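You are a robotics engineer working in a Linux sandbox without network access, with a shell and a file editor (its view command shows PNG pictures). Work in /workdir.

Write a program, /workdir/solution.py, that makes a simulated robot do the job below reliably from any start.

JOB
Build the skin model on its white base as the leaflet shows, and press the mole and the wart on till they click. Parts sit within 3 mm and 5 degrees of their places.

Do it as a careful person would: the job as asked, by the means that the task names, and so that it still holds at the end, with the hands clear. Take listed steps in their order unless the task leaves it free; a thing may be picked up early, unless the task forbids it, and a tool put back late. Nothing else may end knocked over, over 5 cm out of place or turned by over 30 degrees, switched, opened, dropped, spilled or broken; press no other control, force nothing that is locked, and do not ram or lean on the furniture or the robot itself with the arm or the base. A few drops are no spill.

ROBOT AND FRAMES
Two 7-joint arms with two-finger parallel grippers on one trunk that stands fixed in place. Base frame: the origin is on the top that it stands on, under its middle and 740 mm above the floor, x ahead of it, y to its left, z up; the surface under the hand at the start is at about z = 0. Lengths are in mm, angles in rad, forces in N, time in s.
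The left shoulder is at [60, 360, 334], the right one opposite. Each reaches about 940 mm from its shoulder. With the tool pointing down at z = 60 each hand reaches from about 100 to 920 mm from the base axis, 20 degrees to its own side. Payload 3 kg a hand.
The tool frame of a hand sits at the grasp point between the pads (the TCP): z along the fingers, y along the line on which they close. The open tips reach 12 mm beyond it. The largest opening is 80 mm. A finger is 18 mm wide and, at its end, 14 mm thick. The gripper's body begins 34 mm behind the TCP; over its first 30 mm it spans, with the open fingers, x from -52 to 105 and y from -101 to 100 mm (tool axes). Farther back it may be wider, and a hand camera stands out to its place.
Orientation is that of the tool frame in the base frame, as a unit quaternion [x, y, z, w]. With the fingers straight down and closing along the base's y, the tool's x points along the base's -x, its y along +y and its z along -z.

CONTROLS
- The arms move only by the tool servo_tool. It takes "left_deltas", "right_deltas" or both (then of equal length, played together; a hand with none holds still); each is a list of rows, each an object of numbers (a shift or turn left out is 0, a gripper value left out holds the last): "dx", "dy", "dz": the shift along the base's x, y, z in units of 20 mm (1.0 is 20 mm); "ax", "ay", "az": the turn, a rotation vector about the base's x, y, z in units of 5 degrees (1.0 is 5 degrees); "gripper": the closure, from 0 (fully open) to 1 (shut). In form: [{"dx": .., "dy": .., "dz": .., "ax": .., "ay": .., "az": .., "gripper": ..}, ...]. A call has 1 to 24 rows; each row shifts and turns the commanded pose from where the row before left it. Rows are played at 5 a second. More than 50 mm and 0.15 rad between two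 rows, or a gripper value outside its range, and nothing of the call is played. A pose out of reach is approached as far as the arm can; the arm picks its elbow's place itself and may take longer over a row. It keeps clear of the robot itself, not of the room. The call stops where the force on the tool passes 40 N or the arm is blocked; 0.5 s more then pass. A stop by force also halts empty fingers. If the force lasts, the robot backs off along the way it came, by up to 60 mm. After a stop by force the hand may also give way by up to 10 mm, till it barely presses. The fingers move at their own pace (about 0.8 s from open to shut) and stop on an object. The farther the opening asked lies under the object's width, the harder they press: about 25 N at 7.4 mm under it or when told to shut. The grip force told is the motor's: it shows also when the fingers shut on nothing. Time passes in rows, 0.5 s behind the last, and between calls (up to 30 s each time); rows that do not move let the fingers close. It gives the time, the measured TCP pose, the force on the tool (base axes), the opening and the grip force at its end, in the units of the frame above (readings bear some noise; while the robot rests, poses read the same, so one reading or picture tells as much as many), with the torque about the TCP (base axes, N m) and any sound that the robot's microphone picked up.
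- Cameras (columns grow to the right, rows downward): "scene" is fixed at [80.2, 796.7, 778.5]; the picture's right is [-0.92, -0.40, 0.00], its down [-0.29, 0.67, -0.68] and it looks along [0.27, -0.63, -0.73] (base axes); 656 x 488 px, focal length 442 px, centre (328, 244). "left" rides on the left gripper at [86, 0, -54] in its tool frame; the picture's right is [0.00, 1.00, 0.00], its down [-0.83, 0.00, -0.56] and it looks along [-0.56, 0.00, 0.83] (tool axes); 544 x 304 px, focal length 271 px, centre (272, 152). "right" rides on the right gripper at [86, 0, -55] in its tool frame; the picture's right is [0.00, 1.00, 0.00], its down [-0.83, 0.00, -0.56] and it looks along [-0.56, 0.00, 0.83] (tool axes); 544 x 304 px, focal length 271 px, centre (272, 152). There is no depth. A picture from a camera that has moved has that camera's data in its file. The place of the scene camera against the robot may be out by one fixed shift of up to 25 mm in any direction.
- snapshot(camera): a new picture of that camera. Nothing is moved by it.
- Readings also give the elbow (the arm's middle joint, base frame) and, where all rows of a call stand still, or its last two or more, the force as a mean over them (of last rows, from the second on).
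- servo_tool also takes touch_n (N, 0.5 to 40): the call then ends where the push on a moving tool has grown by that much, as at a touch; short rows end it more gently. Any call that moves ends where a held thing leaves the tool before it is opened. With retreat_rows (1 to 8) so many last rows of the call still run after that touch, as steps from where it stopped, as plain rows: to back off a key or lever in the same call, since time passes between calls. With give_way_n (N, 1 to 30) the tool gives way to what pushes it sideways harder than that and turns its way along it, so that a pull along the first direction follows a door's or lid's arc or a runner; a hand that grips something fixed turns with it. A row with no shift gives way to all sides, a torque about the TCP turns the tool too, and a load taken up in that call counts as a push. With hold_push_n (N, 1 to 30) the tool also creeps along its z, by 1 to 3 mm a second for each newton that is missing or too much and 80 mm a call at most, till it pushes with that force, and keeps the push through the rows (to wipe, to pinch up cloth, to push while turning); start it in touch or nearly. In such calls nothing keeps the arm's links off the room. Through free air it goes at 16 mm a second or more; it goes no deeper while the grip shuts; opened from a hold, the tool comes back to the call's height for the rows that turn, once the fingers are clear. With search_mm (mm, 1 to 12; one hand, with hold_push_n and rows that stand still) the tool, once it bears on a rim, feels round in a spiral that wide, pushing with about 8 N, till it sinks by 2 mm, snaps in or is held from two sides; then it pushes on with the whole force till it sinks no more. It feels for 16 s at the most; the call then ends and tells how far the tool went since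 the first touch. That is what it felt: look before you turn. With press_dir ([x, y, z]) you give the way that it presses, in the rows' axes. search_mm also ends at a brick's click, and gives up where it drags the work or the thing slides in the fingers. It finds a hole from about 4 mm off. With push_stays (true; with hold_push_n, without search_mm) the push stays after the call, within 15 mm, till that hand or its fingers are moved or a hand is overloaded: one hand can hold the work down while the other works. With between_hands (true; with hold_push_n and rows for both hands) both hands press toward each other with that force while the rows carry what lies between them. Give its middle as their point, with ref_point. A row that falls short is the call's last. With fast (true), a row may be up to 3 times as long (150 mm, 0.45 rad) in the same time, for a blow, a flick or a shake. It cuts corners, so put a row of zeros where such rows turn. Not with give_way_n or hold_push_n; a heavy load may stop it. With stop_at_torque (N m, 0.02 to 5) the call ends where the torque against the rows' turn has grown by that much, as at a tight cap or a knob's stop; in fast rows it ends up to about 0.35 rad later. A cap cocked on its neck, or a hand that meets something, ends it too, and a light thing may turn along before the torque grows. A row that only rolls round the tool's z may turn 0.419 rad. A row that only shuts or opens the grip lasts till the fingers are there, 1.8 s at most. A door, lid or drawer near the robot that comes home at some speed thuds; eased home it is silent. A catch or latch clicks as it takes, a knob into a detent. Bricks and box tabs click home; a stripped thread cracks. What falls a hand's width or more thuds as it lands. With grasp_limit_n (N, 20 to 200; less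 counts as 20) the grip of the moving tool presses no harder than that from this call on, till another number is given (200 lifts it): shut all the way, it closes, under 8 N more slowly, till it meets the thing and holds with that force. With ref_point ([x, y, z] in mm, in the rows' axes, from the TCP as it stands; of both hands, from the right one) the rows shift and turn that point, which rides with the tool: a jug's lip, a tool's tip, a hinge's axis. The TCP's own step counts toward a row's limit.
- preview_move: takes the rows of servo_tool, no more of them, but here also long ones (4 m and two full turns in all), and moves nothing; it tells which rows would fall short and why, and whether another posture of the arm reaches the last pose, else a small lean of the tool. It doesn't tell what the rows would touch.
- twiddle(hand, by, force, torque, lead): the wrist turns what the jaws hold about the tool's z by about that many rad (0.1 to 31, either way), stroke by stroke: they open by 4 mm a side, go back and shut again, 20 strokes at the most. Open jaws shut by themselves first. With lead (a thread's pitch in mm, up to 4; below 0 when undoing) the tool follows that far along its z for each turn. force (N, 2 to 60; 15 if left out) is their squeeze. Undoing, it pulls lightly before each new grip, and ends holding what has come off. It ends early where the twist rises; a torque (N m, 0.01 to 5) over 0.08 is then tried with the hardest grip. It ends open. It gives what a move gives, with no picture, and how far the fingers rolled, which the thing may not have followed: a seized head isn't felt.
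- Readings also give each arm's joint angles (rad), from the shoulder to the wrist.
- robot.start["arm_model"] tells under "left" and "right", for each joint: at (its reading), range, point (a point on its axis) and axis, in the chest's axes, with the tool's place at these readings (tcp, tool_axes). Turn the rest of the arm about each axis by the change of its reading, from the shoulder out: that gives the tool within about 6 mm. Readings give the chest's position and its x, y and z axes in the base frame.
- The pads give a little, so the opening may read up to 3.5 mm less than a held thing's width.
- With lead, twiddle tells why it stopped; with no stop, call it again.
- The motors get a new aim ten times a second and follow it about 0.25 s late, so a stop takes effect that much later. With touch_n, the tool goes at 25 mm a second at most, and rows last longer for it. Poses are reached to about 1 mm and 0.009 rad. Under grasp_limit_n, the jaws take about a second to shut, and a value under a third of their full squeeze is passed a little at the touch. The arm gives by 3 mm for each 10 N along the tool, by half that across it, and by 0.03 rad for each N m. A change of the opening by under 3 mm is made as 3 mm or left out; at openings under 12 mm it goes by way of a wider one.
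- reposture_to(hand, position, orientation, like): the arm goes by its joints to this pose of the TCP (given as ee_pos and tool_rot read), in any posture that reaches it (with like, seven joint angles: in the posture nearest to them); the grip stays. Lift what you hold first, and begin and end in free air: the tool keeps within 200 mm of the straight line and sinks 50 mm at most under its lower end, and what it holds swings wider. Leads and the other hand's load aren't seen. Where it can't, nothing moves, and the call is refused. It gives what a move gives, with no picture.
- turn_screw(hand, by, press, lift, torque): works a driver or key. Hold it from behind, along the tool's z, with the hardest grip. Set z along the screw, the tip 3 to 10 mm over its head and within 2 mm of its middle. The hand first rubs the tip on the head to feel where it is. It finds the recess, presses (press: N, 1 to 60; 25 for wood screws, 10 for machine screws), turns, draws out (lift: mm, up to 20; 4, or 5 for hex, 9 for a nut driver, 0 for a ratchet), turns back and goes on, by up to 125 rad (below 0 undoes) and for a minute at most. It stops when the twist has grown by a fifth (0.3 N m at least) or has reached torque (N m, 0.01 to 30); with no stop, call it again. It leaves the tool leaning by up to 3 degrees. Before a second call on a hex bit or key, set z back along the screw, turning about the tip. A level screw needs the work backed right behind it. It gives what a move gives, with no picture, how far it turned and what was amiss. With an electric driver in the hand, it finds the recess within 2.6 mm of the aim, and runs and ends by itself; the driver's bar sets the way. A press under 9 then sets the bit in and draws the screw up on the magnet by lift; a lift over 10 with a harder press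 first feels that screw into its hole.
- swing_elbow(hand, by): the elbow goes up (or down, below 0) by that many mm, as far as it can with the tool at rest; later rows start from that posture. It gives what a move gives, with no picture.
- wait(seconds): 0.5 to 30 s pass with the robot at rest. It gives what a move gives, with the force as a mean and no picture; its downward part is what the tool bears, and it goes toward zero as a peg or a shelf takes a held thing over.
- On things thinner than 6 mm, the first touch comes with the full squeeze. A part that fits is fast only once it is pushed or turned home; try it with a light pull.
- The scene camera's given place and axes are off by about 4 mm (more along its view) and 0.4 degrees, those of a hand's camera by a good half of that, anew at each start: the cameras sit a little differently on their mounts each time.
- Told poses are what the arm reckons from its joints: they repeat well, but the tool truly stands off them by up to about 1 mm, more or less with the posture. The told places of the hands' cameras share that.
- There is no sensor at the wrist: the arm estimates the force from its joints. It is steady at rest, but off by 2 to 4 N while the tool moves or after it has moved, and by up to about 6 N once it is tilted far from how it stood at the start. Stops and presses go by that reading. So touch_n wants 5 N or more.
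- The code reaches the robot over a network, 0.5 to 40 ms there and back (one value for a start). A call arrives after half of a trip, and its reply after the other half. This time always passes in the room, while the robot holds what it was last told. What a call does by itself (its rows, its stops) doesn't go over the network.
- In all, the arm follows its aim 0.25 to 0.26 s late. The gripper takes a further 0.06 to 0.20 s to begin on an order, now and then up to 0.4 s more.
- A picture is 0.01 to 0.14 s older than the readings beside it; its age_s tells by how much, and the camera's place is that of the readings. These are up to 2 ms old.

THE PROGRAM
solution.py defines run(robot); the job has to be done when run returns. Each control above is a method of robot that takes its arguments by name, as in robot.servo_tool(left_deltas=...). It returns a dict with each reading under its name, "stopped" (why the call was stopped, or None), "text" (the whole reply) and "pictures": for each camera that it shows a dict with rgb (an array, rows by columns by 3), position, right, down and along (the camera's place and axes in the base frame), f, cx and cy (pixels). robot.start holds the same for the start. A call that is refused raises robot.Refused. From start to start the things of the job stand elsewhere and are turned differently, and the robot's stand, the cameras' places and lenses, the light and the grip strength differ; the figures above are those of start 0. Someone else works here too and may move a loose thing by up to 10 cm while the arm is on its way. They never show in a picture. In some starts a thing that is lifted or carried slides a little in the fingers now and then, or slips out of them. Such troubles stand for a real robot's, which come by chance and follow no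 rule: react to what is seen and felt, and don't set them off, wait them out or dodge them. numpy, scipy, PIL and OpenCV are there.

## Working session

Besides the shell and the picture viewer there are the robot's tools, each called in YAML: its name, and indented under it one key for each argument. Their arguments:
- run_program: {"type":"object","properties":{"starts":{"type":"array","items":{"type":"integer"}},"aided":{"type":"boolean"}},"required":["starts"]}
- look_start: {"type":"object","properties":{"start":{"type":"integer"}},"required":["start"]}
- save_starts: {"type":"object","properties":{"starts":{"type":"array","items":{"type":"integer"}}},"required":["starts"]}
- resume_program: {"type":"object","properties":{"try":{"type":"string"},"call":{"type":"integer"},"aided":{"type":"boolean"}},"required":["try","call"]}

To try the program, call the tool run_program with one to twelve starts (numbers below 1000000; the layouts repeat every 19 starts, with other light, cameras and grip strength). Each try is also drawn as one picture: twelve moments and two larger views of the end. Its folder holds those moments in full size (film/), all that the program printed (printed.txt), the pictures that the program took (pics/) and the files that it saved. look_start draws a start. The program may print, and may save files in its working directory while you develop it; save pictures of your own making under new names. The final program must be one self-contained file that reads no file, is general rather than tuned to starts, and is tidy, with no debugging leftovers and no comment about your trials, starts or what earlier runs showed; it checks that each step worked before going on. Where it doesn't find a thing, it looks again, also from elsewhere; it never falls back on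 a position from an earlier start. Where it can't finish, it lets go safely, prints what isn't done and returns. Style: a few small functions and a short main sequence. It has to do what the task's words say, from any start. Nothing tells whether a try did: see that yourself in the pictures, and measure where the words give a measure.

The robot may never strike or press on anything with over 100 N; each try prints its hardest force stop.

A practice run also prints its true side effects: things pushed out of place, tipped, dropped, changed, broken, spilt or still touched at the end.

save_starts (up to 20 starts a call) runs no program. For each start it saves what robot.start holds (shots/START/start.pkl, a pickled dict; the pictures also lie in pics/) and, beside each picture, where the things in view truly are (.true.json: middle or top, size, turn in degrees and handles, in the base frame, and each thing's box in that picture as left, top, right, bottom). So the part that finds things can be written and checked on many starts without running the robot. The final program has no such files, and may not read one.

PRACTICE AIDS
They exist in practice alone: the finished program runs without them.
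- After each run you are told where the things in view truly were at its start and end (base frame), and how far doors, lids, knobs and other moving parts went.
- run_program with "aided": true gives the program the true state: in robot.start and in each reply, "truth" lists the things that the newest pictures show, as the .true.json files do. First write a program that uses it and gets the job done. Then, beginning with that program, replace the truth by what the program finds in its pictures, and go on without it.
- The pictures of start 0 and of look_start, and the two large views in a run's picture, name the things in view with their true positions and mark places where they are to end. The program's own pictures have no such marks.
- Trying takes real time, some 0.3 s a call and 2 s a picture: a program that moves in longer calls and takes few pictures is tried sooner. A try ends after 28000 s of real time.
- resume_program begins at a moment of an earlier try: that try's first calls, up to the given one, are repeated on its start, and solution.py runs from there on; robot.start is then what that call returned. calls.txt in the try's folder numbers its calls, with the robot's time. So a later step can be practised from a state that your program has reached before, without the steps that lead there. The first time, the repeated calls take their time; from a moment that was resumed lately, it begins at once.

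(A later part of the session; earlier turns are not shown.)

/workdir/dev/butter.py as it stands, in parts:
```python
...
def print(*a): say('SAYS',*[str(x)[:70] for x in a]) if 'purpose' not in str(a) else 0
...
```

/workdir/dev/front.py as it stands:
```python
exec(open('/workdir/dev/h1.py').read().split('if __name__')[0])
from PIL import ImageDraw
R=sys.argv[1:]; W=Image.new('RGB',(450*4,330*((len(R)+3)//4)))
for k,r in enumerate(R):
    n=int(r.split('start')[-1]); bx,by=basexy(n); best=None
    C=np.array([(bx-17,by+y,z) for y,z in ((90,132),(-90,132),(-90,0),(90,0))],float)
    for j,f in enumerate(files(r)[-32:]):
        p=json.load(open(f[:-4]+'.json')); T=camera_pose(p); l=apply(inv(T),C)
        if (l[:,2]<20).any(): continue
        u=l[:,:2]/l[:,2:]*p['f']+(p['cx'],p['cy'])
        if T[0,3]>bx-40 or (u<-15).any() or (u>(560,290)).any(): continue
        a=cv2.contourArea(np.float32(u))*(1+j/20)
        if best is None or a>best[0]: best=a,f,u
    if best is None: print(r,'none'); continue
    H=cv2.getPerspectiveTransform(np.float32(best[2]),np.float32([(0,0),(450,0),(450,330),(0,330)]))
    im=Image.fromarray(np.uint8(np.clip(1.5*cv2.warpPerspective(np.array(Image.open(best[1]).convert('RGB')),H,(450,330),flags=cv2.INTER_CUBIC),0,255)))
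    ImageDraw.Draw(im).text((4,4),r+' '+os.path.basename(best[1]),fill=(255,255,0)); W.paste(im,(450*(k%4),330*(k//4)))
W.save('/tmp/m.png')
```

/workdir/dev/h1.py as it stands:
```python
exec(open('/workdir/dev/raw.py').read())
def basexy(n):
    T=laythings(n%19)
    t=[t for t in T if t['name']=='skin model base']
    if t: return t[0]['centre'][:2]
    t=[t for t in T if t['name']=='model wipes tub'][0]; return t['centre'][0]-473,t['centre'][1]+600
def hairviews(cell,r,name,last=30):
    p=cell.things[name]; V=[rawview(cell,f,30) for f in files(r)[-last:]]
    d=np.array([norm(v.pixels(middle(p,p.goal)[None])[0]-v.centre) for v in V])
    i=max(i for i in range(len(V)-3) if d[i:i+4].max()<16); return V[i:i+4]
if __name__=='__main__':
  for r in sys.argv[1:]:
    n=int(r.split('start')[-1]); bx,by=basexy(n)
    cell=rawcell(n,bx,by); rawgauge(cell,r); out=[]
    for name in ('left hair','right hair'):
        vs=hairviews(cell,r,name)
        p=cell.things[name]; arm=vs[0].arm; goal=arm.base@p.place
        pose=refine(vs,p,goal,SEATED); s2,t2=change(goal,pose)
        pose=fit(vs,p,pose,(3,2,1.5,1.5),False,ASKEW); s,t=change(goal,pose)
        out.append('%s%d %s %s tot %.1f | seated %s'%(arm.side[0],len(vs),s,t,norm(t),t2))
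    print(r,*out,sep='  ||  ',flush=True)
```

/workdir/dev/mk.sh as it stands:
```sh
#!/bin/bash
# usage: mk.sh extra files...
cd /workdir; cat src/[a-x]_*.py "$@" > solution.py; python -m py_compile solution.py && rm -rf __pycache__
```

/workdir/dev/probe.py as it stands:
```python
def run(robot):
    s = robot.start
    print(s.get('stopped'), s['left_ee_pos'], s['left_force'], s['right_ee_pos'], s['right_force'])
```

```bash
cd /workdir && cp dev/probe.py solution.py
```

```text
(no output)
```

resume_program:
  try: "046_start143"
  call: 656

```text
start 143: the program ran to its end; ended at 1084 s after 0 calls; force stops 0; side effects: w skin mole is still touched; picture: runs/049_start143/film.png
truly, at the start (base frame, mm): fat layer middle [284.0, 212.0, 15.0], turned 154.0 degrees; dermis layer middle [290.0, -243.0, 22.0], turned -180.0 degrees; outer skin layer middle [433.0, 167.0, 7.0], turned 81.0 degrees; hair follicle middle [296.0, 87.0, 17.0], turned -151.0 degrees; hair follicle middle [440.0, 293.0, 17.0], turned 133.0 degrees; sweat gland middle [359.0, -85.0, 17.0], turned -110.0 degrees; model artery middle [264.0, -333.0, 20.0], turned -64.0 degrees; model vein middle [284.0, -373.0, 20.0], turned -64.0 degrees; model hair middle [313.0, -418.0, 56.0], turned -4.0 degrees; model hair middle [333.0, -457.0, 56.0], turned -4.0 degrees; model mole middle [484.0, 397.0, 8.0], turned -159.0 degrees; model wart middle [113.0, -466.0, 8.0], turned 42.0 degrees; leaflet middle [624.0, -127.0, 133.0], turned -101.0 degrees; skin model base middle [226.0, -50.0, 58.0], turned -90.0 degrees; model parts rest middle [293.0, -392.0, 16.0], turned -64.0 degrees; model wipes tub middle [699.0, -650.0, 70.0], turned -102.0 degrees
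truly, at the end (base frame, mm): fat layer middle [234.0, -51.0, 33.0], turned -90.0 degrees; dermis layer middle [234.0, -50.0, 70.0], turned -90.0 degrees; outer skin layer middle [234.0, -51.0, 99.0], turned -90.0 degrees; hair follicle middle [221.0, -91.0, 75.0], turned -90.0 degrees; model mole middle [245.0, 17.0, 115.0], turned 111.0 degrees; skin model base middle [226.0, -50.0, 58.0], turned -90.0 degrees; leaflet middle [624.0, -127.0, 133.0], turned -101.0 degrees
None [244.7, 17.4, 127.6] [-6.1, 5.7, 20.4] [378.7, -261.1, 948.7] [3.5, 2.7, -1.0]
```

resume_program:
  try: "046_start143"
  call: 728

```text
start 143: the program ran to its end; ended at 1191 s after 0 calls; force stops 0; side effects: none; picture: runs/050_start143/film.png
truly, at the start (base frame, mm): fat layer middle [284.0, 212.0, 15.0], turned 154.0 degrees; dermis layer middle [290.0, -243.0, 22.0], turned -180.0 degrees; outer skin layer middle [433.0, 167.0, 7.0], turned 81.0 degrees; hair follicle middle [296.0, 87.0, 17.0], turned -151.0 degrees; hair follicle middle [440.0, 293.0, 17.0], turned 133.0 degrees; sweat gland middle [359.0, -85.0, 17.0], turned -110.0 degrees; model artery middle [264.0, -333.0, 20.0], turned -64.0 degrees; model vein middle [284.0, -373.0, 20.0], turned -64.0 degrees; model hair middle [313.0, -418.0, 56.0], turned -4.0 degrees; model hair middle [333.0, -457.0, 56.0], turned -4.0 degrees; model mole middle [484.0, 397.0, 8.0], turned -159.0 degrees; model wart middle [113.0, -466.0, 8.0], turned 42.0 degrees; leaflet middle [624.0, -127.0, 133.0], turned -101.0 degrees; skin model base middle [226.0, -50.0, 58.0], turned -90.0 degrees; model parts rest middle [293.0, -392.0, 16.0], turned -64.0 degrees; model wipes tub middle [699.0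, -650.0, 70.0], turned -102.0 degrees
truly, at the end (base frame, mm): fat layer middle [234.0, -51.0, 33.0], turned -90.0 degrees; dermis layer middle [234.0, -50.0, 70.0], turned -90.0 degrees; outer skin layer middle [234.0, -51.0, 99.0], turned -90.0 degrees; model hair middle [222.0, -17.0, 114.0], turned -91.0 degrees; model hair middle [222.0, -98.0, 114.0], turned -89.0 degrees; model mole middle [244.0, 18.0, 116.0], turned 111.0 degrees; model wart middle [244.0, -118.0, 116.0], turned -141.0 degrees
None [379.8, 261.0, 948.0] [0.1, -1.5, -1.5] [378.3, -260.6, 947.9] [2.6, 2.7, -0.4]
```

```bash
cd /workdir && bash dev/mk.sh && cmp solution.py old/solution_v15.py && echo restored
```

```text
restored
```

```bash
cd /workdir && cp dev/probe.py solution.py
```

```text
(no output)
```

resume_program:
  try: "046_start143"
  call: 381

```text
start 143: the program ran to its end; ended at 628 s after 0 calls; force stops 0; side effects: w skin follicle2 is still touched; picture: runs/051_start143/film.png
truly, at the start (base frame, mm): fat layer middle [284.0, 212.0, 15.0], turned 154.0 degrees; dermis layer middle [290.0, -243.0, 22.0], turned -180.0 degrees; outer skin layer middle [433.0, 167.0, 7.0], turned 81.0 degrees; hair follicle middle [296.0, 87.0, 17.0], turned -151.0 degrees; hair follicle middle [440.0, 293.0, 17.0], turned 133.0 degrees; sweat gland middle [359.0, -85.0, 17.0], turned -110.0 degrees; model artery middle [264.0, -333.0, 20.0], turned -64.0 degrees; model vein middle [284.0, -373.0, 20.0], turned -64.0 degrees; model hair middle [313.0, -418.0, 56.0], turned -4.0 degrees; model hair middle [333.0, -457.0, 56.0], turned -4.0 degrees; model mole middle [484.0, 397.0, 8.0], turned -159.0 degrees; model wart middle [113.0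, -466.0, 8.0], turned 42.0 degrees; leaflet middle [624.0, -127.0, 133.0], turned -101.0 degrees; skin model base middle [226.0, -50.0, 58.0], turned -90.0 degrees; model parts rest middle [293.0, -392.0, 16.0], turned -64.0 degrees; model wipes tub middle [699.0, -650.0, 70.0], turned -102.0 degrees
truly, at the end (base frame, mm): fat layer middle [234.0, -51.0, 33.0], turned -90.0 degrees; dermis layer middle [234.0, -50.0, 70.0], turned -90.0 degrees; outer skin layer middle [433.0, 167.0, 7.0], turned 81.0 degrees; hair follicle middle [221.0, -10.0, 75.0], turned -90.0 degrees; hair follicle middle [500.0, 300.0, 17.0], turned 0.0 degrees; sweat gland middle [221.0, -50.0, 75.0], turned -90.0 degrees; model hair middle [313.0, -418.0, 56.0], turned -4.0 degrees; model mole middle [484.0, 397.0, 8.0], turned -159.0 degrees; leaflet middle [624.0, -127.0, 133.0], turned -101.0 degrees; skin model base middle [226.0, -50.0, 58.0], turned -90.0 degrees
stopped in row 12 (left hand): the force on the tool changed by as much as was asked; the commanded pose now lies on the row's line, as far along as the tool got [500.6, 290.1, 27.2] [-0.8, -3.0, 2.1] [378.8, -260.4, 947.9] [3.1, 2.9, -1.1]
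```

resume_program:
  try: "046_start143"
  call: 515

```text
start 143: the program ran to its end; ended at 860 s after 0 calls; force stops 0; side effects: none; picture: runs/052_start143/film.png
truly, at the start (base frame, mm): fat layer middle [284.0, 212.0, 15.0], turned 154.0 degrees; dermis layer middle [290.0, -243.0, 22.0], turned -180.0 degrees; outer skin layer middle [433.0, 167.0, 7.0], turned 81.0 degrees; hair follicle middle [296.0, 87.0, 17.0], turned -151.0 degrees; hair follicle middle [440.0, 293.0, 17.0], turned 133.0 degrees; sweat gland middle [359.0, -85.0, 17.0], turned -110.0 degrees; model artery middle [264.0, -333.0, 20.0], turned -64.0 degrees; model vein middle [284.0, -373.0, 20.0], turned -64.0 degrees; model hair middle [313.0, -418.0, 56.0], turned -4.0 degrees; model hair middle [333.0, -457.0, 56.0], turned -4.0 degrees; model mole middle [484.0, 397.0, 8.0], turned -159.0 degrees; model wart middle [113.0, -466.0, 8.0], turned 42.0 degrees; leaflet middle [624.0, -127.0, 133.0], turned -101.0 degrees; skin model base middle [226.0, -50.0, 58.0], turned -90.0 degrees; model parts rest middle [293.0, -392.0, 16.0], turned -64.0 degrees; model wipes tub middle [699.0, -650.0, 70.0], turned -102.0 degrees
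truly, at the end (base frame, mm): fat layer middle [234.0, -51.0, 33.0], turned -90.0 degrees; dermis layer middle [234.0, -50.0, 70.0], turned -90.0 degrees; outer skin layer middle [136.0, -138.0, 7.0], turned -69.0 degrees; hair follicle middle [221.0, -10.0, 75.0], turned -90.0 degrees; hair follicle middle [221.0, -90.0, 75.0], turned -90.0 degrees; sweat gland middle [221.0, -50.0, 75.0], turned -90.0 degrees; model mole middle [484.0, 397.0, 8.0], turned -159.0 degrees; skin model base middle [226.0, -50.0, 58.0], turned -90.0 degrees; model parts rest middle [293.0, -392.0, 16.0], turned -64.0 degrees; leaflet middle [624.0, -127.0, 133.0], turned -101.0 degrees
None [235.2, -50.6, 108.9] [1.0, -1.5, 1.4] [378.6, -261.2, 947.9] [3.3, 2.3, -0.8]
```

```bash
cd /workdir && bash dev/mk.sh && cmp solution.py old/solution_v15.py && echo restored
```

```text
restored
```

```bash
cd /workdir && python3 - <<'E'
import glob,re
for r in sorted(glob.glob('/workdir/runs/04[67]_*')):
    L=[l.split() for l in open(r+'/calls.txt') if l[0].isdigit()]
    s='';t0=0
    for l in L:
        t=float(l[1]); k={'reposture_to':'R','servo_tool':'s','snapshot':'P'}.get(l[3],l[3])
        s+= ('P ' if k=='P' else '%s%.1f '%(k,t-t0)); t0=t
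    G=re.findall(r'P ((?:s[\d.]+ ){6,})R',s)
    print(r[-12:],' | '.join(' '.join(x[1:] for x in g.split()[-4:-2]) for g in G))
E
grep -h "force on the tool passed\|passed 40\|blocked" runs/*/dbg.txt runs/*/printed.txt | cut -c1-260 | tail -12; grep -h " stop " runs/03[0-9]*/dbg.txt runs/04*/dbg.txt | grep -v "as much as was asked\|left the tool" | cut -c1-260 | tail
```

```text
046_start140 1.1 5.4 | 2.5 1.2 | 2.1 1.2 | 2.9 1.2 | 3.4 1.5 | 2.1 1.2 | 2.1 1.2 | 2.1 1.2 | 2.9 1.6 | 2.7 1.6 | 2.5 1.6 | 1.1 1.2 | 1.1 1.6
046_start141 1.6 5.3 | 2.4 1.1 | 2.1 1.1 | 2.6 1.6 | 2.3 1.1 | 2.1 1.2 | 2.3 1.1 | 2.7 1.1 | 2.5 1.7 | 2.9 1.6 | 1.1 1.6 | 1.1 1.6
046_start142 1.1 5.4 | 2.0 1.1 | 1.1 0.9 | 2.2 1.1 | 3.0 1.5 | 3.4 1.1 | 2.7 1.1 | 2.6 1.1 | 2.5 1.2 | 2.8 1.1 | 2.3 1.5 | 2.9 1.5 | 2.1 1.4 | 1.1 1.6 | 1.2 1.7
046_start143 1.6 5.4 | 2.3 1.1 | 2.3 1.2 | 2.5 1.2 | 2.1 1.1 | 2.3 1.1 | 2.3 1.1 | 2.3 1.1 | 2.7 1.1 | 2.9 2.1 | 2.7 1.6 | 2.7 1.6 | 1.3 1.5 | 0.9 1.5
046_start144 1.6 5.3 | 2.1 1.1 | 2.2 1.1 | 2.7 1.6 | 2.5 1.2 | 2.6 1.1 | 2.4 1.1 | 2.1 1.1 | 2.9 1.6 | 2.6 1.7 | 2.9 1.5 | 1.3 1.6 | 1.1 1.2
046_start145 1.6 5.3 | 2.3 1.1 | 2.1 1.1 | 2.5 1.6 | 2.3 1.1 | 2.5 1.3 | 2.1 1.1 | 2.8 1.5 | 2.7 1.2 | 3.2 1.5 | 1.1 1.1 | 1.0 1.5
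046_start146 1.7 5.3 | 2.4 1.1 | 2.1 1.3 | 2.3 1.5 | 2.1 1.2 | 2.1 1.2 | 2.3 1.2 | 2.5 1.1 | 3.1 1.6 | 2.9 1.6 | 1.3 1.2 | 1.3 1.6
046_start147 1.6 5.3 | 2.4 1.1 | 2.5 1.1 | 2.9 1.2 | 3.5 1.6 | 2.4 1.1 | 2.4 1.1 | 2.3 1.4 | 2.7 2.0 | 2.8 1.7 | 3.4 1.5 | 1.1 1.3 | 2.9 1.6 | 1.7 1.7 | 0.9 1.5
046_start148 1.6 5.4 | 2.1 1.1 | 2.2 1.1 | 3.7 1.6 | 2.1 1.2 | 2.3 1.1 | 2.1 1.2 | 2.7 1.6 | 2.3 1.3 | 2.5 1.5 | 1.1 1.5 | 1.3 1.5
046_start155 1.5 5.3 | 2.5 1.2 | 2.3 1.1 | 2.7 1.6 | 2.1 1.3 | 1.9 1.1 | 2.0 1.6 | 2.7 1.1 | 2.9 1.1 | 2.7 1.5 | 0.9 1.6 | 0.9 1.5
047_start143 1.5 5.4 | 2.3 1.1 | 2.1 1.2 | 2.9 1.1 | 2.3 1.1 | 2.1 1.1 | 2.4 1.1 | 2.7 1.6 | 2.5 1.5 | 2.3 1.1 | 1.1 1.5 | 1.1 1.5
047_start144 1.6 5.3 | 2.2 1.1 | 1.9 1.2 | 2.5 1.6 | 2.7 1.2 | 2.2 1.1 | 2.4 1.1 | 1.9 1.2 | 2.7 1.2 | 3.1 1.8 | 2.7 1.6 | 1.2 1.5 | 1.1 1.6
probe (-30, 0) depth 44.9 xy [-0.2 -0.4] [0.9, 2.1, -0.6] stopped in row 7 (left hand): the force on the tool passed its limit at 50 N (the readings are from after the stop); the commanded pose is now the measured one
probe (-18, 0) depth 35.5 xy [-0.7  0.9] [1.3, 1.6, 0.5] stopped in row 5 (left hand): the force on the tool passed its limit at 60 N (the readings are from after the stop); the commanded pose is now the measured one
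probe (60, 0) depth 75.4 xy [ 0.  -0.5] [2.9, 1.7, 0.4] stopped in row 13 (left hand): the force on the tool passed its limit at 40 N (the readings are from after the stop); the commanded pose is now the measured one
probe (84, 0) depth 56.3 xy [-0.2 -1. ] [1.1, 1.2, 2.1] stopped in row 9 (left hand): the force on the tool passed its limit at 100 N (the readings are from after the stop); the commanded pose is now the measured one
probe (76, -10) depth 61.0 xy [-0.3  0.5] [0.3, 0.0, 0.5] stopped in row 10 (left hand): the force on the tool passed its limit at 51 N (the readings are from after the stop); the commanded pose is now the measured one
probe (90, -10) depth 50.9 xy [ 0.8 -0.2] [1.6, 1.3, 0.3] stopped in row 8 (left hand): the force on the tool passed its limit at 92 N (the readings are from after the stop); the commanded pose is now the measured one
0 -13 15 35 1.0 r 154.0 [ 0.53  0.68 -1.05  2.84  0.92  1.14  0.67] (row 3: the arm would meet the robot's body; short by 6.0 mm stopped in row 3 (left hand): the force on the tool passed its limit at 49 N (the readings are from after the stop); the commanded 
<run_path>.Trouble: the left arm stopped: stopped (left hand): the force on the tool passed its limit at 83 N (the readings are from after the stop); the commanded pose is now the measured one
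the left arm stopped: stopped (left hand): the force on the tool passed its limit at 92 N (the readings are from after the stop); the commanded pose is now the measured one
    lower 0.0 of 3.0 F [ 0.3 -0.5  3.1] gap 49.1 stopped in row 5 (right hand): the force on the tool passed  []
Once more, as the right arm stopped: stopped in row 2 (right hand): the arm was blocked (forearm on the other arm); the commanded pose is now the measured one.
Once more, as the left arm stopped: stopped in row 1 (right hand): the arm was blocked; the commanded pose is now the measured one.
1104 #178 c670 stop grasp stopped in row 2 (left hand): the force on the tool passed its limit at 40 N (the readings are from after the  [(array([338.7, 278.3,  18.8]), array([-2. ,  3.6, -2.7]))]
 670 #92 c384 stop drag stopped in row 6 (right hand): the force on the tool passed its limit at 40 N (the readings are from after the [(array([571.6,  73.3,  26.3]), array([ 1.3, -0.9, -1.5]))]
2475 #320 c1329 stop park stopped (right hand): the arm was blocked; the commanded pose is now the measured one [(array([-287.5,  -31.7, 1006. ]), array([ 0.6,  3. , -2.7]))]
2716 #337 c1457 stop drag stopped in row 24 (right hand): the force on the tool passed its limit at 40 N (the readings are from after th [(array([ -22.4, -185.2,   35.6]), array([-0.7,  1.8, -1.6]))]
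```

```bash
cd /workdir && cmp solution.py old/solution_v15.py && echo "clean v15 in place" && grep -c -i "truth\|pickle\|open(" solution.py; ls runs | grep -E "start(149|15[0-46-8]|162)$"
```

```text
clean v15 in place
0
```

run_program:
  starts: [149,150,151,152,153,154,156,157,158,162]

```text
start 149: the program ran to its end; ended at 1419 s after 847 calls; force stops 0; side effects: none; picture: runs/053_start149/film.png
truly, at the start (base frame, mm): fat layer middle [400.0, 607.0, 15.0], turned 105.0 degrees; dermis layer middle [142.0, 62.0, 22.0], turned -125.0 degrees; outer skin layer middle [35.0, 553.0, 7.0], turned -111.0 degrees; hair follicle middle [123.0, -181.0, 17.0], turned -114.0 degrees; hair follicle middle [273.0, 538.0, 17.0], turned 32.0 degrees; sweat gland middle [371.0, 400.0, 17.0], turned 74.0 degrees; model artery middle [330.0, 65.0, 20.0], turned -86.0 degrees; model vein middle [333.0, 20.0, 20.0], turned -86.0 degrees; model hair middle [344.0, -33.0, 56.0], turned -25.0 degrees; model hair middle [347.0, -76.0, 56.0], turned -25.0 degrees; model mole middle [326.0, 604.0, 8.0], turned -22.0 degrees; model wart middle [315.0, 181.0, 8.0], turned -154.0 degrees; leaflet middle [621.0, 297.0, 133.0], turned -79.0 degrees; model parts rest middle [335.0, -1.0, 16.0], turned -86.0 degrees; model wipes tub middle [699.0, -300.0, 70.0], turned -102.0 degrees; skin model base middle [226.0, 300.0, 58.0], turned -90.0 degrees
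truly, at the end (base frame, mm): fat layer middle [234.0, 300.0, 33.0], turned -90.0 degrees; dermis layer middle [234.0, 300.0, 70.0], turned -90.0 degrees; outer skin layer middle [234.0, 300.0, 99.0], turned -90.0 degrees; model hair middle [223.0, 253.0, 114.0], turned -90.0 degrees; model hair middle [221.0, 332.0, 114.0], turned -90.0 degrees; model mole middle [244.0, 368.0, 115.0], turned -68.0 degrees; model wart middle [244.0, 232.0, 115.0], turned 176.0 degrees

start 150: the program ran to its end; ended at 1095 s after 648 calls; force stops 0; side effects: none; picture: runs/053_start150/film.png
truly, at the start (base frame, mm): dermis layer middle [262.0, 13.0, 22.0], turned -107.0 degrees; outer skin layer middle [343.0, 462.0, 7.0], turned -156.0 degrees; hair follicle middle [413.0, 185.0, 17.0], turned 140.0 degrees; hair follicle middle [469.0, 443.0, 17.0], turned -92.0 degrees; sweat gland middle [272.0, 607.0, 17.0], turned 72.0 degrees; model artery middle [387.0, -55.0, 20.0], turned -83.0 degrees; model vein middle [393.0, -99.0, 20.0], turned -83.0 degrees; model hair middle [405.0, -151.0, 56.0], turned -23.0 degrees; model hair middle [411.0, -195.0, 56.0], turned -23.0 degrees; model mole middle [572.0, 587.0, 8.0], turned -100.0 degrees; model wart middle [503.0, -66.0, 8.0], turned 68.0 degrees; leaflet middle [649.0, 246.0, 133.0], turned -87.0 degrees; model parts rest middle [395.0, -120.0, 16.0], turned -83.0 degrees; skin model base middle [276.0, 250.0, 58.0], turned -90.0 degrees
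truly, at the end (base frame, mm): fat layer middle [284.0, 250.0, 33.0], turned -90.0 degrees; dermis layer middle [284.0, 250.0, 70.0], turned -90.0 degrees; outer skin layer middle [284.0, 250.0, 99.0], turned -90.0 degrees; hair follicle middle [271.0, 290.0, 75.0], turned -90.0 degrees; hair follicle middle [271.0, 210.0, 75.0], turned -90.0 degrees; sweat gland middle [270.0, 251.0, 75.0], turned -91.0 degrees; model artery middle [284.0, 270.0, 48.0], turned -90.0 degrees; model vein middle [285.0, 230.0, 48.0], turned -90.0 degrees; model hair middle [273.0, 202.0, 114.0], turned -90.0 degrees; model hair middle [273.0, 282.0, 114.0], turned -89.0 degrees; model mole middle [294.0, 318.0, 115.0], turned -130.0 degrees; model wart middle [294.0, 182.0, 115.0], turned 97.0 degrees

start 151: the program ran to its end; ended at 1435 s after 808 calls; force stops 0; side effects: none; picture: runs/053_start151/film.png
truly, at the start (base frame, mm): fat layer middle [190.0, 593.0, 15.0], turned -103.0 degrees; dermis layer middle [316.0, 36.0, 22.0], turned 99.0 degrees; outer skin layer middle [432.0, 342.0, 7.0], turned 20.0 degrees; hair follicle middle [300.0, -240.0, 17.0], turned 105.0 degrees; hair follicle middle [337.0, 641.0, 17.0], turned -87.0 degrees; sweat gland middle [378.0, 202.0, 17.0], turned -164.0 degrees; model artery middle [427.0, -46.0, 20.0], turned -86.0 degrees; model vein middle [430.0, -91.0, 20.0], turned -86.0 degrees; model hair middle [440.0, -144.0, 56.0], turned -26.0 degrees; model hair middle [443.0, -188.0, 56.0], turned -26.0 degrees; model mole middle [471.0, 630.0, 8.0], turned -47.0 degrees; model wart middle [507.0, 87.0, 8.0], turned 168.0 degrees; model wipes tub middle [749.0, -350.0, 70.0], turned -102.0 degrees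; leaflet middle [664.0, 236.0, 133.0], turned -93.0 degrees; model parts rest middle [431.0, -112.0, 16.0], turned -86.0 degrees; skin model base middle [276.0, 250.0, 58.0], turned -90.0 degrees
truly, at the end (base frame, mm): fat layer middle [284.0, 251.0, 33.0], turned -90.0 degrees; dermis layer middle [284.0, 250.0, 70.0], turned -90.0 degrees; outer skin layer middle [284.0, 251.0, 99.0], turned -90.0 degrees; model hair middle [273.0, 203.0, 114.0], turned -90.0 degrees; model hair middle [273.0, 283.0, 114.0], turned -89.0 degrees; model mole middle [294.0, 318.0, 115.0], turned -76.0 degrees; model wart middle [294.0, 182.0, 115.0], turned -41.0 degrees
Once more, as the left follicle has moved.
Once more, as the right arm stopped: stopped in row 5 (right hand): the held thing left the tool; the commanded pose is now the measured one.
Once more, as the right arm stopped: stopped (right hand): the held thing left the tool; the commanded pose is now the measured one.

start 152: the program ran to its end; ended at 1082 s after 652 calls; force stops 0; side effects: none; picture: runs/053_start152/film.png
truly, at the start (base frame, mm): fat layer middle [452.0, 272.0, 15.0], turned -88.0 degrees; dermis layer middle [335.0, 79.0, 22.0], turned -83.0 degrees; outer skin layer middle [403.0, 538.0, 7.0], turned 26.0 degrees; hair follicle middle [353.0, 240.0, 17.0], turned -67.0 degrees; hair follicle middle [262.0, 577.0, 17.0], turned 67.0 degrees; sweat gland middle [188.0, 438.0, 17.0], turned -129.0 degrees; model artery middle [357.0, -105.0, 20.0], turned -83.0 degrees; model vein middle [363.0, -150.0, 20.0], turned -83.0 degrees; model hair middle [376.0, -202.0, 56.0], turned -22.0 degrees; model hair middle [382.0, -245.0, 56.0], turned -22.0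 degrees; model mole middle [141.0, 501.0, 8.0], turned 83.0 degrees; model wart middle [457.0, 77.0, 8.0], turned 141.0 degrees; model parts rest middle [366.0, -171.0, 16.0], turned -83.0 degrees; leaflet middle [640.0, 123.0, 133.0], turned -88.0 degrees; model wipes tub middle [699.0, -400.0, 70.0], turned -102.0 degrees; skin model base middle [226.0, 200.0, 58.0], turned -90.0 degrees
truly, at the end (base frame, mm): fat layer middle [234.0, 199.0, 33.0], turned -90.0 degrees; dermis layer middle [234.0, 200.0, 70.0], turned -90.0 degrees; outer skin layer middle [235.0, 200.0, 99.0], turned -90.0 degrees; model hair middle [223.0, 232.0, 114.0], turned -90.0 degrees; model hair middle [222.0, 152.0, 114.0], turned -92.0 degrees; model mole middle [244.0, 268.0, 115.0], turned 23.0 degrees; model wart middle [244.0, 132.0, 115.0], turned 82.0 degrees

start 153: the program ran to its end; ended at 1027 s after 628 calls; force stops 0; side effects: none; picture: runs/053_start153/film.png
truly, at the start (base frame, mm): fat layer middle [263.0, 362.0, 15.0], turned -165.0 degrees; dermis layer middle [342.0, -380.0, 22.0], turned 94.0 degrees; outer skin layer middle [482.0, 394.0, 7.0], turned 174.0 degrees; hair follicle middle [283.0, -116.0, 17.0], turned 56.0 degrees; hair follicle middle [236.0, 467.0, 17.0], turned -13.0 degrees; sweat gland middle [417.0, 97.0, 17.0], turned -82.0 degrees; model artery middle [449.0, -211.0, 20.0], turned -102.0 degrees; model vein middle [440.0, -255.0, 20.0], turned -102.0 degrees; model hair middle [436.0, -308.0, 56.0], turned -42.0 degrees; model hair middle [427.0, -351.0, 56.0], turned -42.0 degrees; model mole middle [457.0, 469.0, 8.0], turned 97.0 degrees; model wart middle [513.0, -229.0, 8.0], turned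 -160.0 degrees; leaflet middle [576.0, 57.0, 133.0], turned -96.0 degrees; model parts rest middle [436.0, -275.0, 16.0], turned -102.0 degrees; model wipes tub middle [749.0, -550.0, 70.0], turned -102.0 degrees
truly, at the end (base frame, mm): fat layer middle [285.0, 50.0, 33.0], turned -90.0 degrees; dermis layer middle [284.0, 50.0, 70.0], turned -90.0 degrees; outer skin layer middle [284.0, 50.0, 99.0], turned -90.0 degrees; sweat gland middle [270.0, 50.0, 75.0], turned -89.0 degrees; model hair middle [272.0, 82.0, 114.0], turned -90.0 degrees; model hair middle [273.0, 2.0, 114.0], turned -90.0 degrees; model mole middle [294.0, 118.0, 115.0], turned -9.0 degrees; model wart middle [294.0, -18.0, 115.0], turned 81.0 degrees

start 154: the program ran to its end; ended at 937 s after 575 calls; force stops 0; side effects: none; picture: runs/053_start154/film.png
truly, at the start (base frame, mm): fat layer middle [302.0, 315.0, 15.0], turned -116.0 degrees; dermis layer middle [367.0, -6.0, 22.0], turned 122.0 degrees; outer skin layer middle [407.0, 184.0, 7.0], turned -88.0 degrees; hair follicle middle [329.0, 188.0, 17.0], turned -28.0 degrees; hair follicle middle [328.0, 429.0, 17.0], turned 174.0 degrees; sweat gland middle [381.0, 501.0, 17.0], turned -176.0 degrees; model artery middle [471.0, -175.0, 20.0], turned -104.0 degrees; model vein middle [460.0, -219.0, 20.0], turned -104.0 degrees; model hair middle [454.0, -272.0, 56.0], turned -44.0 degrees; model hair middle [443.0, -315.0, 56.0], turned -44.0 degrees; model mole middle [279.0, 506.0, 8.0], turned 143.0 degrees; model wart middle [311.0, -199.0, 8.0], turned -122.0 degrees; leaflet middle [586.0, 111.0, 133.0], turned -94.0 degrees; model parts rest middle [455.0, -240.0, 16.0],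 turned -104.0 degrees; model wipes tub middle [699.0, -500.0, 70.0], turned -102.0 degrees; skin model base middle [226.0, 100.0, 58.0], turned -90.0 degrees
truly, at the end (base frame, mm): fat layer middle [234.0, 100.0, 33.0], turned -90.0 degrees; dermis layer middle [234.0, 100.0, 70.0], turned -90.0 degrees; outer skin layer middle [234.0, 100.0, 99.0], turned -90.0 degrees; hair follicle middle [220.0, 140.0, 75.0], turned -90.0 degrees; hair follicle middle [221.0, 61.0, 75.0], turned -90.0 degrees; sweat gland middle [220.0, 100.0, 75.0], turned -90.0 degrees; model artery middle [235.0, 120.0, 48.0], turned -90.0 degrees; model vein middle [235.0, 80.0, 48.0], turned -90.0 degrees; model hair middle [222.0, 53.0, 114.0], turned -91.0 degrees; model hair middle [222.0, 133.0, 114.0], turned -90.0 degrees; model mole middle [244.0, 168.0, 115.0], turned 113.0 degrees; model wart middle [244.0, 32.0, 115.0], turned -152.0 degrees

start 156: the program ran to its end; ended at 964 s after 581 calls; force stops 0; side effects: none; picture: runs/053_start156/film.png
truly, at the start (base frame, mm): fat layer middle [355.0, 387.0, 15.0], turned 153.0 degrees; dermis layer middle [442.0, -46.0, 22.0], turned -129.0 degrees; outer skin layer middle [456.0, 108.0, 7.0], turned 11.0 degrees; hair follicle middle [274.0, -395.0, 17.0], turned 33.0 degrees; hair follicle middle [148.0, 131.0, 17.0], turned -95.0 degrees; sweat gland middle [419.0, -188.0, 17.0], turned -129.0 degrees; model artery middle [468.0, -309.0, 20.0], turned -97.0 degrees; model vein middle [463.0, -353.0, 20.0], turned -97.0 degrees; model hair middle [464.0, -407.0, 56.0], turned -36.0 degrees; model hair middle [458.0, -450.0, 56.0], turned -36.0 degrees; model mole middle [507.0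, 257.0, 8.0], turned 75.0 degrees; model wart middle [148.0, -203.0, 8.0], turned 47.0 degrees; leaflet middle [679.0, 22.0, 133.0], turned -87.0 degrees; model parts rest middle [461.0, -374.0, 16.0], turned -97.0 degrees; skin model base middle [276.0, -50.0, 58.0], turned -90.0 degrees
truly, at the end (base frame, mm): fat layer middle [284.0, -51.0, 33.0], turned -90.0 degrees; dermis layer middle [285.0, -50.0, 70.0], turned -90.0 degrees; outer skin layer middle [284.0, -50.0, 99.0], turned -90.0 degrees; hair follicle middle [272.0, -90.0, 75.0], turned -90.0 degrees; hair follicle middle [270.0, -10.0, 75.0], turned -90.0 degrees; sweat gland middle [271.0, -50.0, 75.0], turned -91.0 degrees; model hair middle [271.0, -17.0, 114.0], turned -88.0 degrees; model hair middle [273.0, -97.0, 114.0], turned -90.0 degrees; model mole middle [294.0, 18.0, 115.0], turned 0.0 degrees; model wart middle [294.0, -118.0, 115.0], turned 107.0 degrees

start 157: the program ran to its end; ended at 1066 s after 615 calls; force stops 0; side effects: none; picture: runs/053_start157/film.png
truly, at the start (base frame, mm): fat layer middle [230.0, 211.0, 15.0], turned 24.0 degrees; dermis layer middle [528.0, -318.0, 22.0], turned 95.0 degrees; outer skin layer middle [455.0, 134.0, 7.0], turned 148.0 degrees; hair follicle middle [442.0, -163.0, 17.0], turned 11.0 degrees; hair follicle middle [408.0, 323.0, 17.0], turned -15.0 degrees; sweat gland middle [448.0, -86.0, 17.0], turned 134.0 degrees; model artery middle [439.0, -355.0, 20.0], turned -100.0 degrees; model vein middle [431.0, -399.0, 20.0], turned -100.0 degrees; model hair middle [428.0, -452.0, 56.0], turned -40.0 degrees; model hair middle [420.0, -496.0, 56.0], turned -40.0 degrees; model mole middle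 [497.0, 248.0, 8.0], turned 70.0 degrees; model wart middle [385.0, -269.0, 8.0], turned -34.0 degrees; leaflet middle [673.0, 16.0, 133.0], turned -87.0 degrees; model parts rest middle [427.0, -420.0, 16.0], turned -100.0 degrees; skin model base middle [276.0, -50.0, 58.0], turned -90.0 degrees
truly, at the end (base frame, mm): fat layer middle [284.0, -49.0, 33.0], turned -90.0 degrees; dermis layer middle [285.0, -49.0, 70.0], turned -90.0 degrees; outer skin layer middle [284.0, -50.0, 99.0], turned -90.0 degrees; hair follicle middle [271.0, -10.0, 75.0], turned -90.0 degrees; hair follicle middle [270.0, -90.0, 75.0], turned -90.0 degrees; sweat gland middle [271.0, -49.0, 75.0], turned -90.0 degrees; model artery middle [284.0, -30.0, 48.0], turned -90.0 degrees; model vein middle [285.0, -70.0, 48.0], turned 90.0 degrees; model hair middle [272.0, -97.0, 114.0], turned -90.0 degrees; model hair middle [273.0, -17.0, 114.0], turned -91.0 degrees; model mole middle [294.0, 18.0, 115.0], turned -6.0 degrees; model wart middle [294.0, -118.0, 115.0], turned -35.0 degrees
Once more, as the right arm stopped: stopped in row 4 (right hand): the held thing left the tool; the commanded pose is now the measured one.

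start 158: the program ran to its end; ended at 1061 s after 634 calls; force stops 0; side effects: none; picture: runs/053_start158/film.png
truly, at the start (base frame, mm): fat layer middle [134.0, 214.0, 15.0], turned -132.0 degrees; dermis layer middle [128.0, -83.0, 22.0], turned 74.0 degrees; outer skin layer middle [615.0, 287.0, 7.0], turned -47.0 degrees; hair follicle middle [412.0, 101.0, 17.0], turned -68.0 degrees; hair follicle middle [377.0, 158.0, 17.0], turned -78.0 degrees; sweat gland middle [344.0, 247.0, 17.0], turned -107.0 degrees; model artery middle [444.0, -177.0, 20.0], turned -87.0 degrees; model vein middle [447.0, -222.0, 20.0], turned -87.0 degrees; model hair middle [456.0, -275.0, 56.0], turned -27.0 degrees; model hair middle [458.0, -318.0, 56.0], turned -27.0 degrees; model mole middle [400.0, 225.0, 8.0], turned 126.0 degrees; model wart middle [338.0, -215.0, 8.0], turned -154.0 degrees; model parts rest middle [448.0, -243.0, 16.0], turned -87.0 degrees; leaflet middle [666.0, -31.0, 133.0], turned -91.0 degrees; model wipes tub middle [749.0, -550.0, 70.0], turned -102.0 degrees
truly, at the end (base frame, mm): fat layer middle [284.0, 50.0, 33.0], turned -90.0 degrees; dermis layer middle [284.0, 50.0, 70.0], turned -90.0 degrees; outer skin layer middle [284.0, 49.0, 99.0], turned -90.0 degrees; model hair middle [272.0, 2.0, 114.0], turned -92.0 degrees; model hair middle [272.0, 82.0, 114.0], turned -90.0 degrees; model mole middle [294.0, 118.0, 115.0], turned -146.0 degrees; model wart middle [294.0, -18.0, 115.0], turned 145.0 degrees
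Once more, as the wart has moved.

start 162: the program ran to its end; ended at 1195 s after 716 calls; force stops 0; side effects: none; picture: runs/053_start162/film.png
truly, at the start (base frame, mm): fat layer middle [284.0, 212.0, 15.0], turned 154.0 degrees; dermis layer middle [290.0, -243.0, 22.0], turned -180.0 degrees; outer skin layer middle [433.0, 167.0, 7.0], turned 81.0 degrees; hair follicle middle [296.0, 87.0, 17.0], turned -151.0 degrees; hair follicle middle [441.0, 293.0, 17.0], turned 133.0 degrees; sweat gland middle [359.0, -85.0, 17.0], turned -110.0 degrees; model artery middle [264.0, -333.0, 20.0], turned -64.0 degrees; model vein middle [284.0, -373.0, 20.0], turned -64.0 degrees; model hair middle [313.0, -418.0, 56.0], turned -4.0 degrees; model hair middle [333.0, -458.0, 56.0], turned -4.0 degrees; model mole middle [484.0, 397.0, 8.0], turned -159.0 degrees; model wart middle [113.0, -466.0, 8.0], turned 42.0 degrees; leaflet middle [624.0, -128.0, 133.0], turned -101.0 degrees; model parts rest middle [293.0, -392.0, 16.0], turned -64.0 degrees
truly, at the end (base frame, mm): fat layer middle [234.0, -49.0, 33.0], turned -90.0 degrees; dermis layer middle [234.0, -50.0, 70.0], turned -90.0 degrees; outer skin layer middle [234.0, -50.0, 99.0], turned -90.0 degrees; sweat gland middle [220.0, -50.0, 75.0], turned -90.0 degrees; model hair middle [222.0, -98.0, 114.0], turned -90.0 degrees; model hair middle [222.0, -18.0, 114.0], turned -89.0 degrees; model mole middle [244.0, 18.0, 115.0], turned -158.0 degrees; model wart middle [244.0, -118.0, 115.0], turned 102.0 degrees
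Once more, as the fat has moved.
Once more, as the left arm stopped: stopped in row 5 (left hand): the held thing left the tool; the commanded pose is now the measured one.
```

```bash
cd /workdir && python3 dev/front.py $(cd runs; ls -d 053_*); cmp solution.py old/solution_v15.py && cmp solution.py runs/053_start162/solution.py && cmp solution.py runs/046_start140/solution.py && echo "final file = tested file"; grep -c "left the tool" runs/046_*/printed.txt runs/053_*/printed.txt | grep -v ":0"; cat runs/046_*/printed.txt runs/053_*/printed.txt | grep -v "left the tool" | sort | uniq -c
```

```text
final file = tested file
runs/046_start143/printed.txt:1
runs/046_start147/printed.txt:1
runs/046_start155/printed.txt:2
runs/053_start151/printed.txt:2
runs/053_start157/printed.txt:1
runs/053_start162/printed.txt:1
      2 Once more, as the dermis has moved.
      2 Once more, as the fat has moved.
      1 Once more, as the left arm falls short.
      1 Once more, as the left follicle has moved.
      2 Once more, as the wart has moved.
```

View /tmp/m.png

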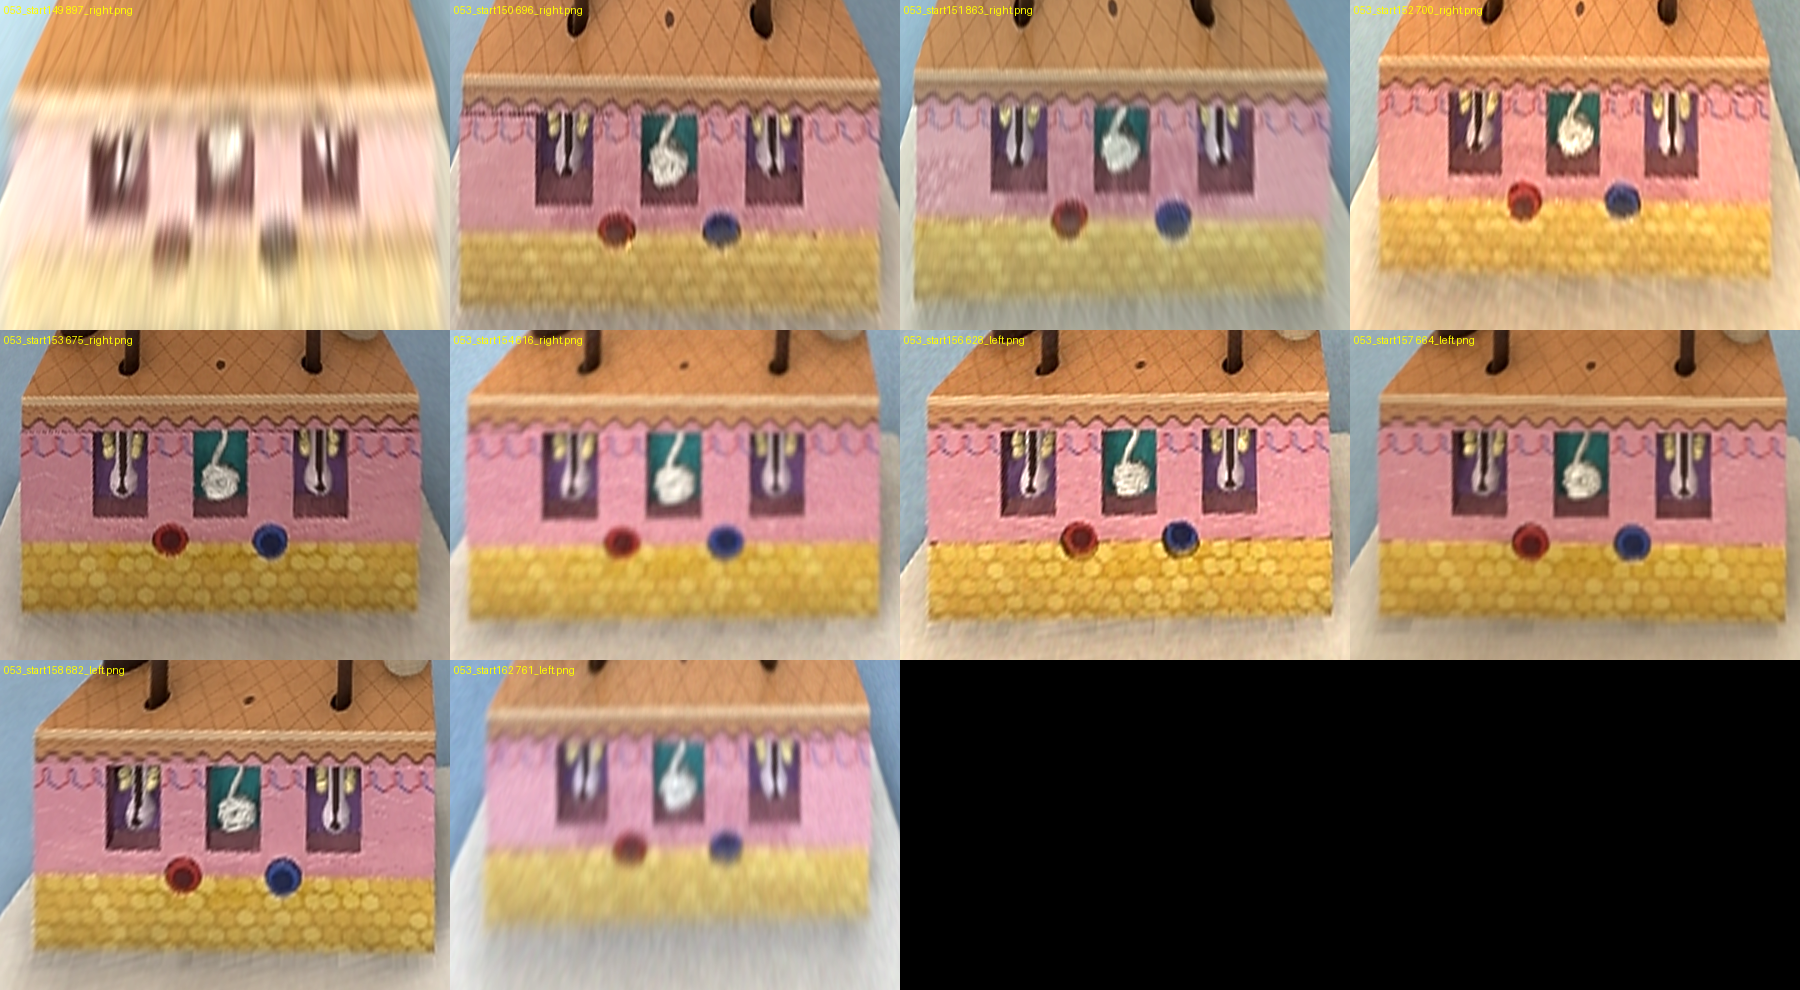

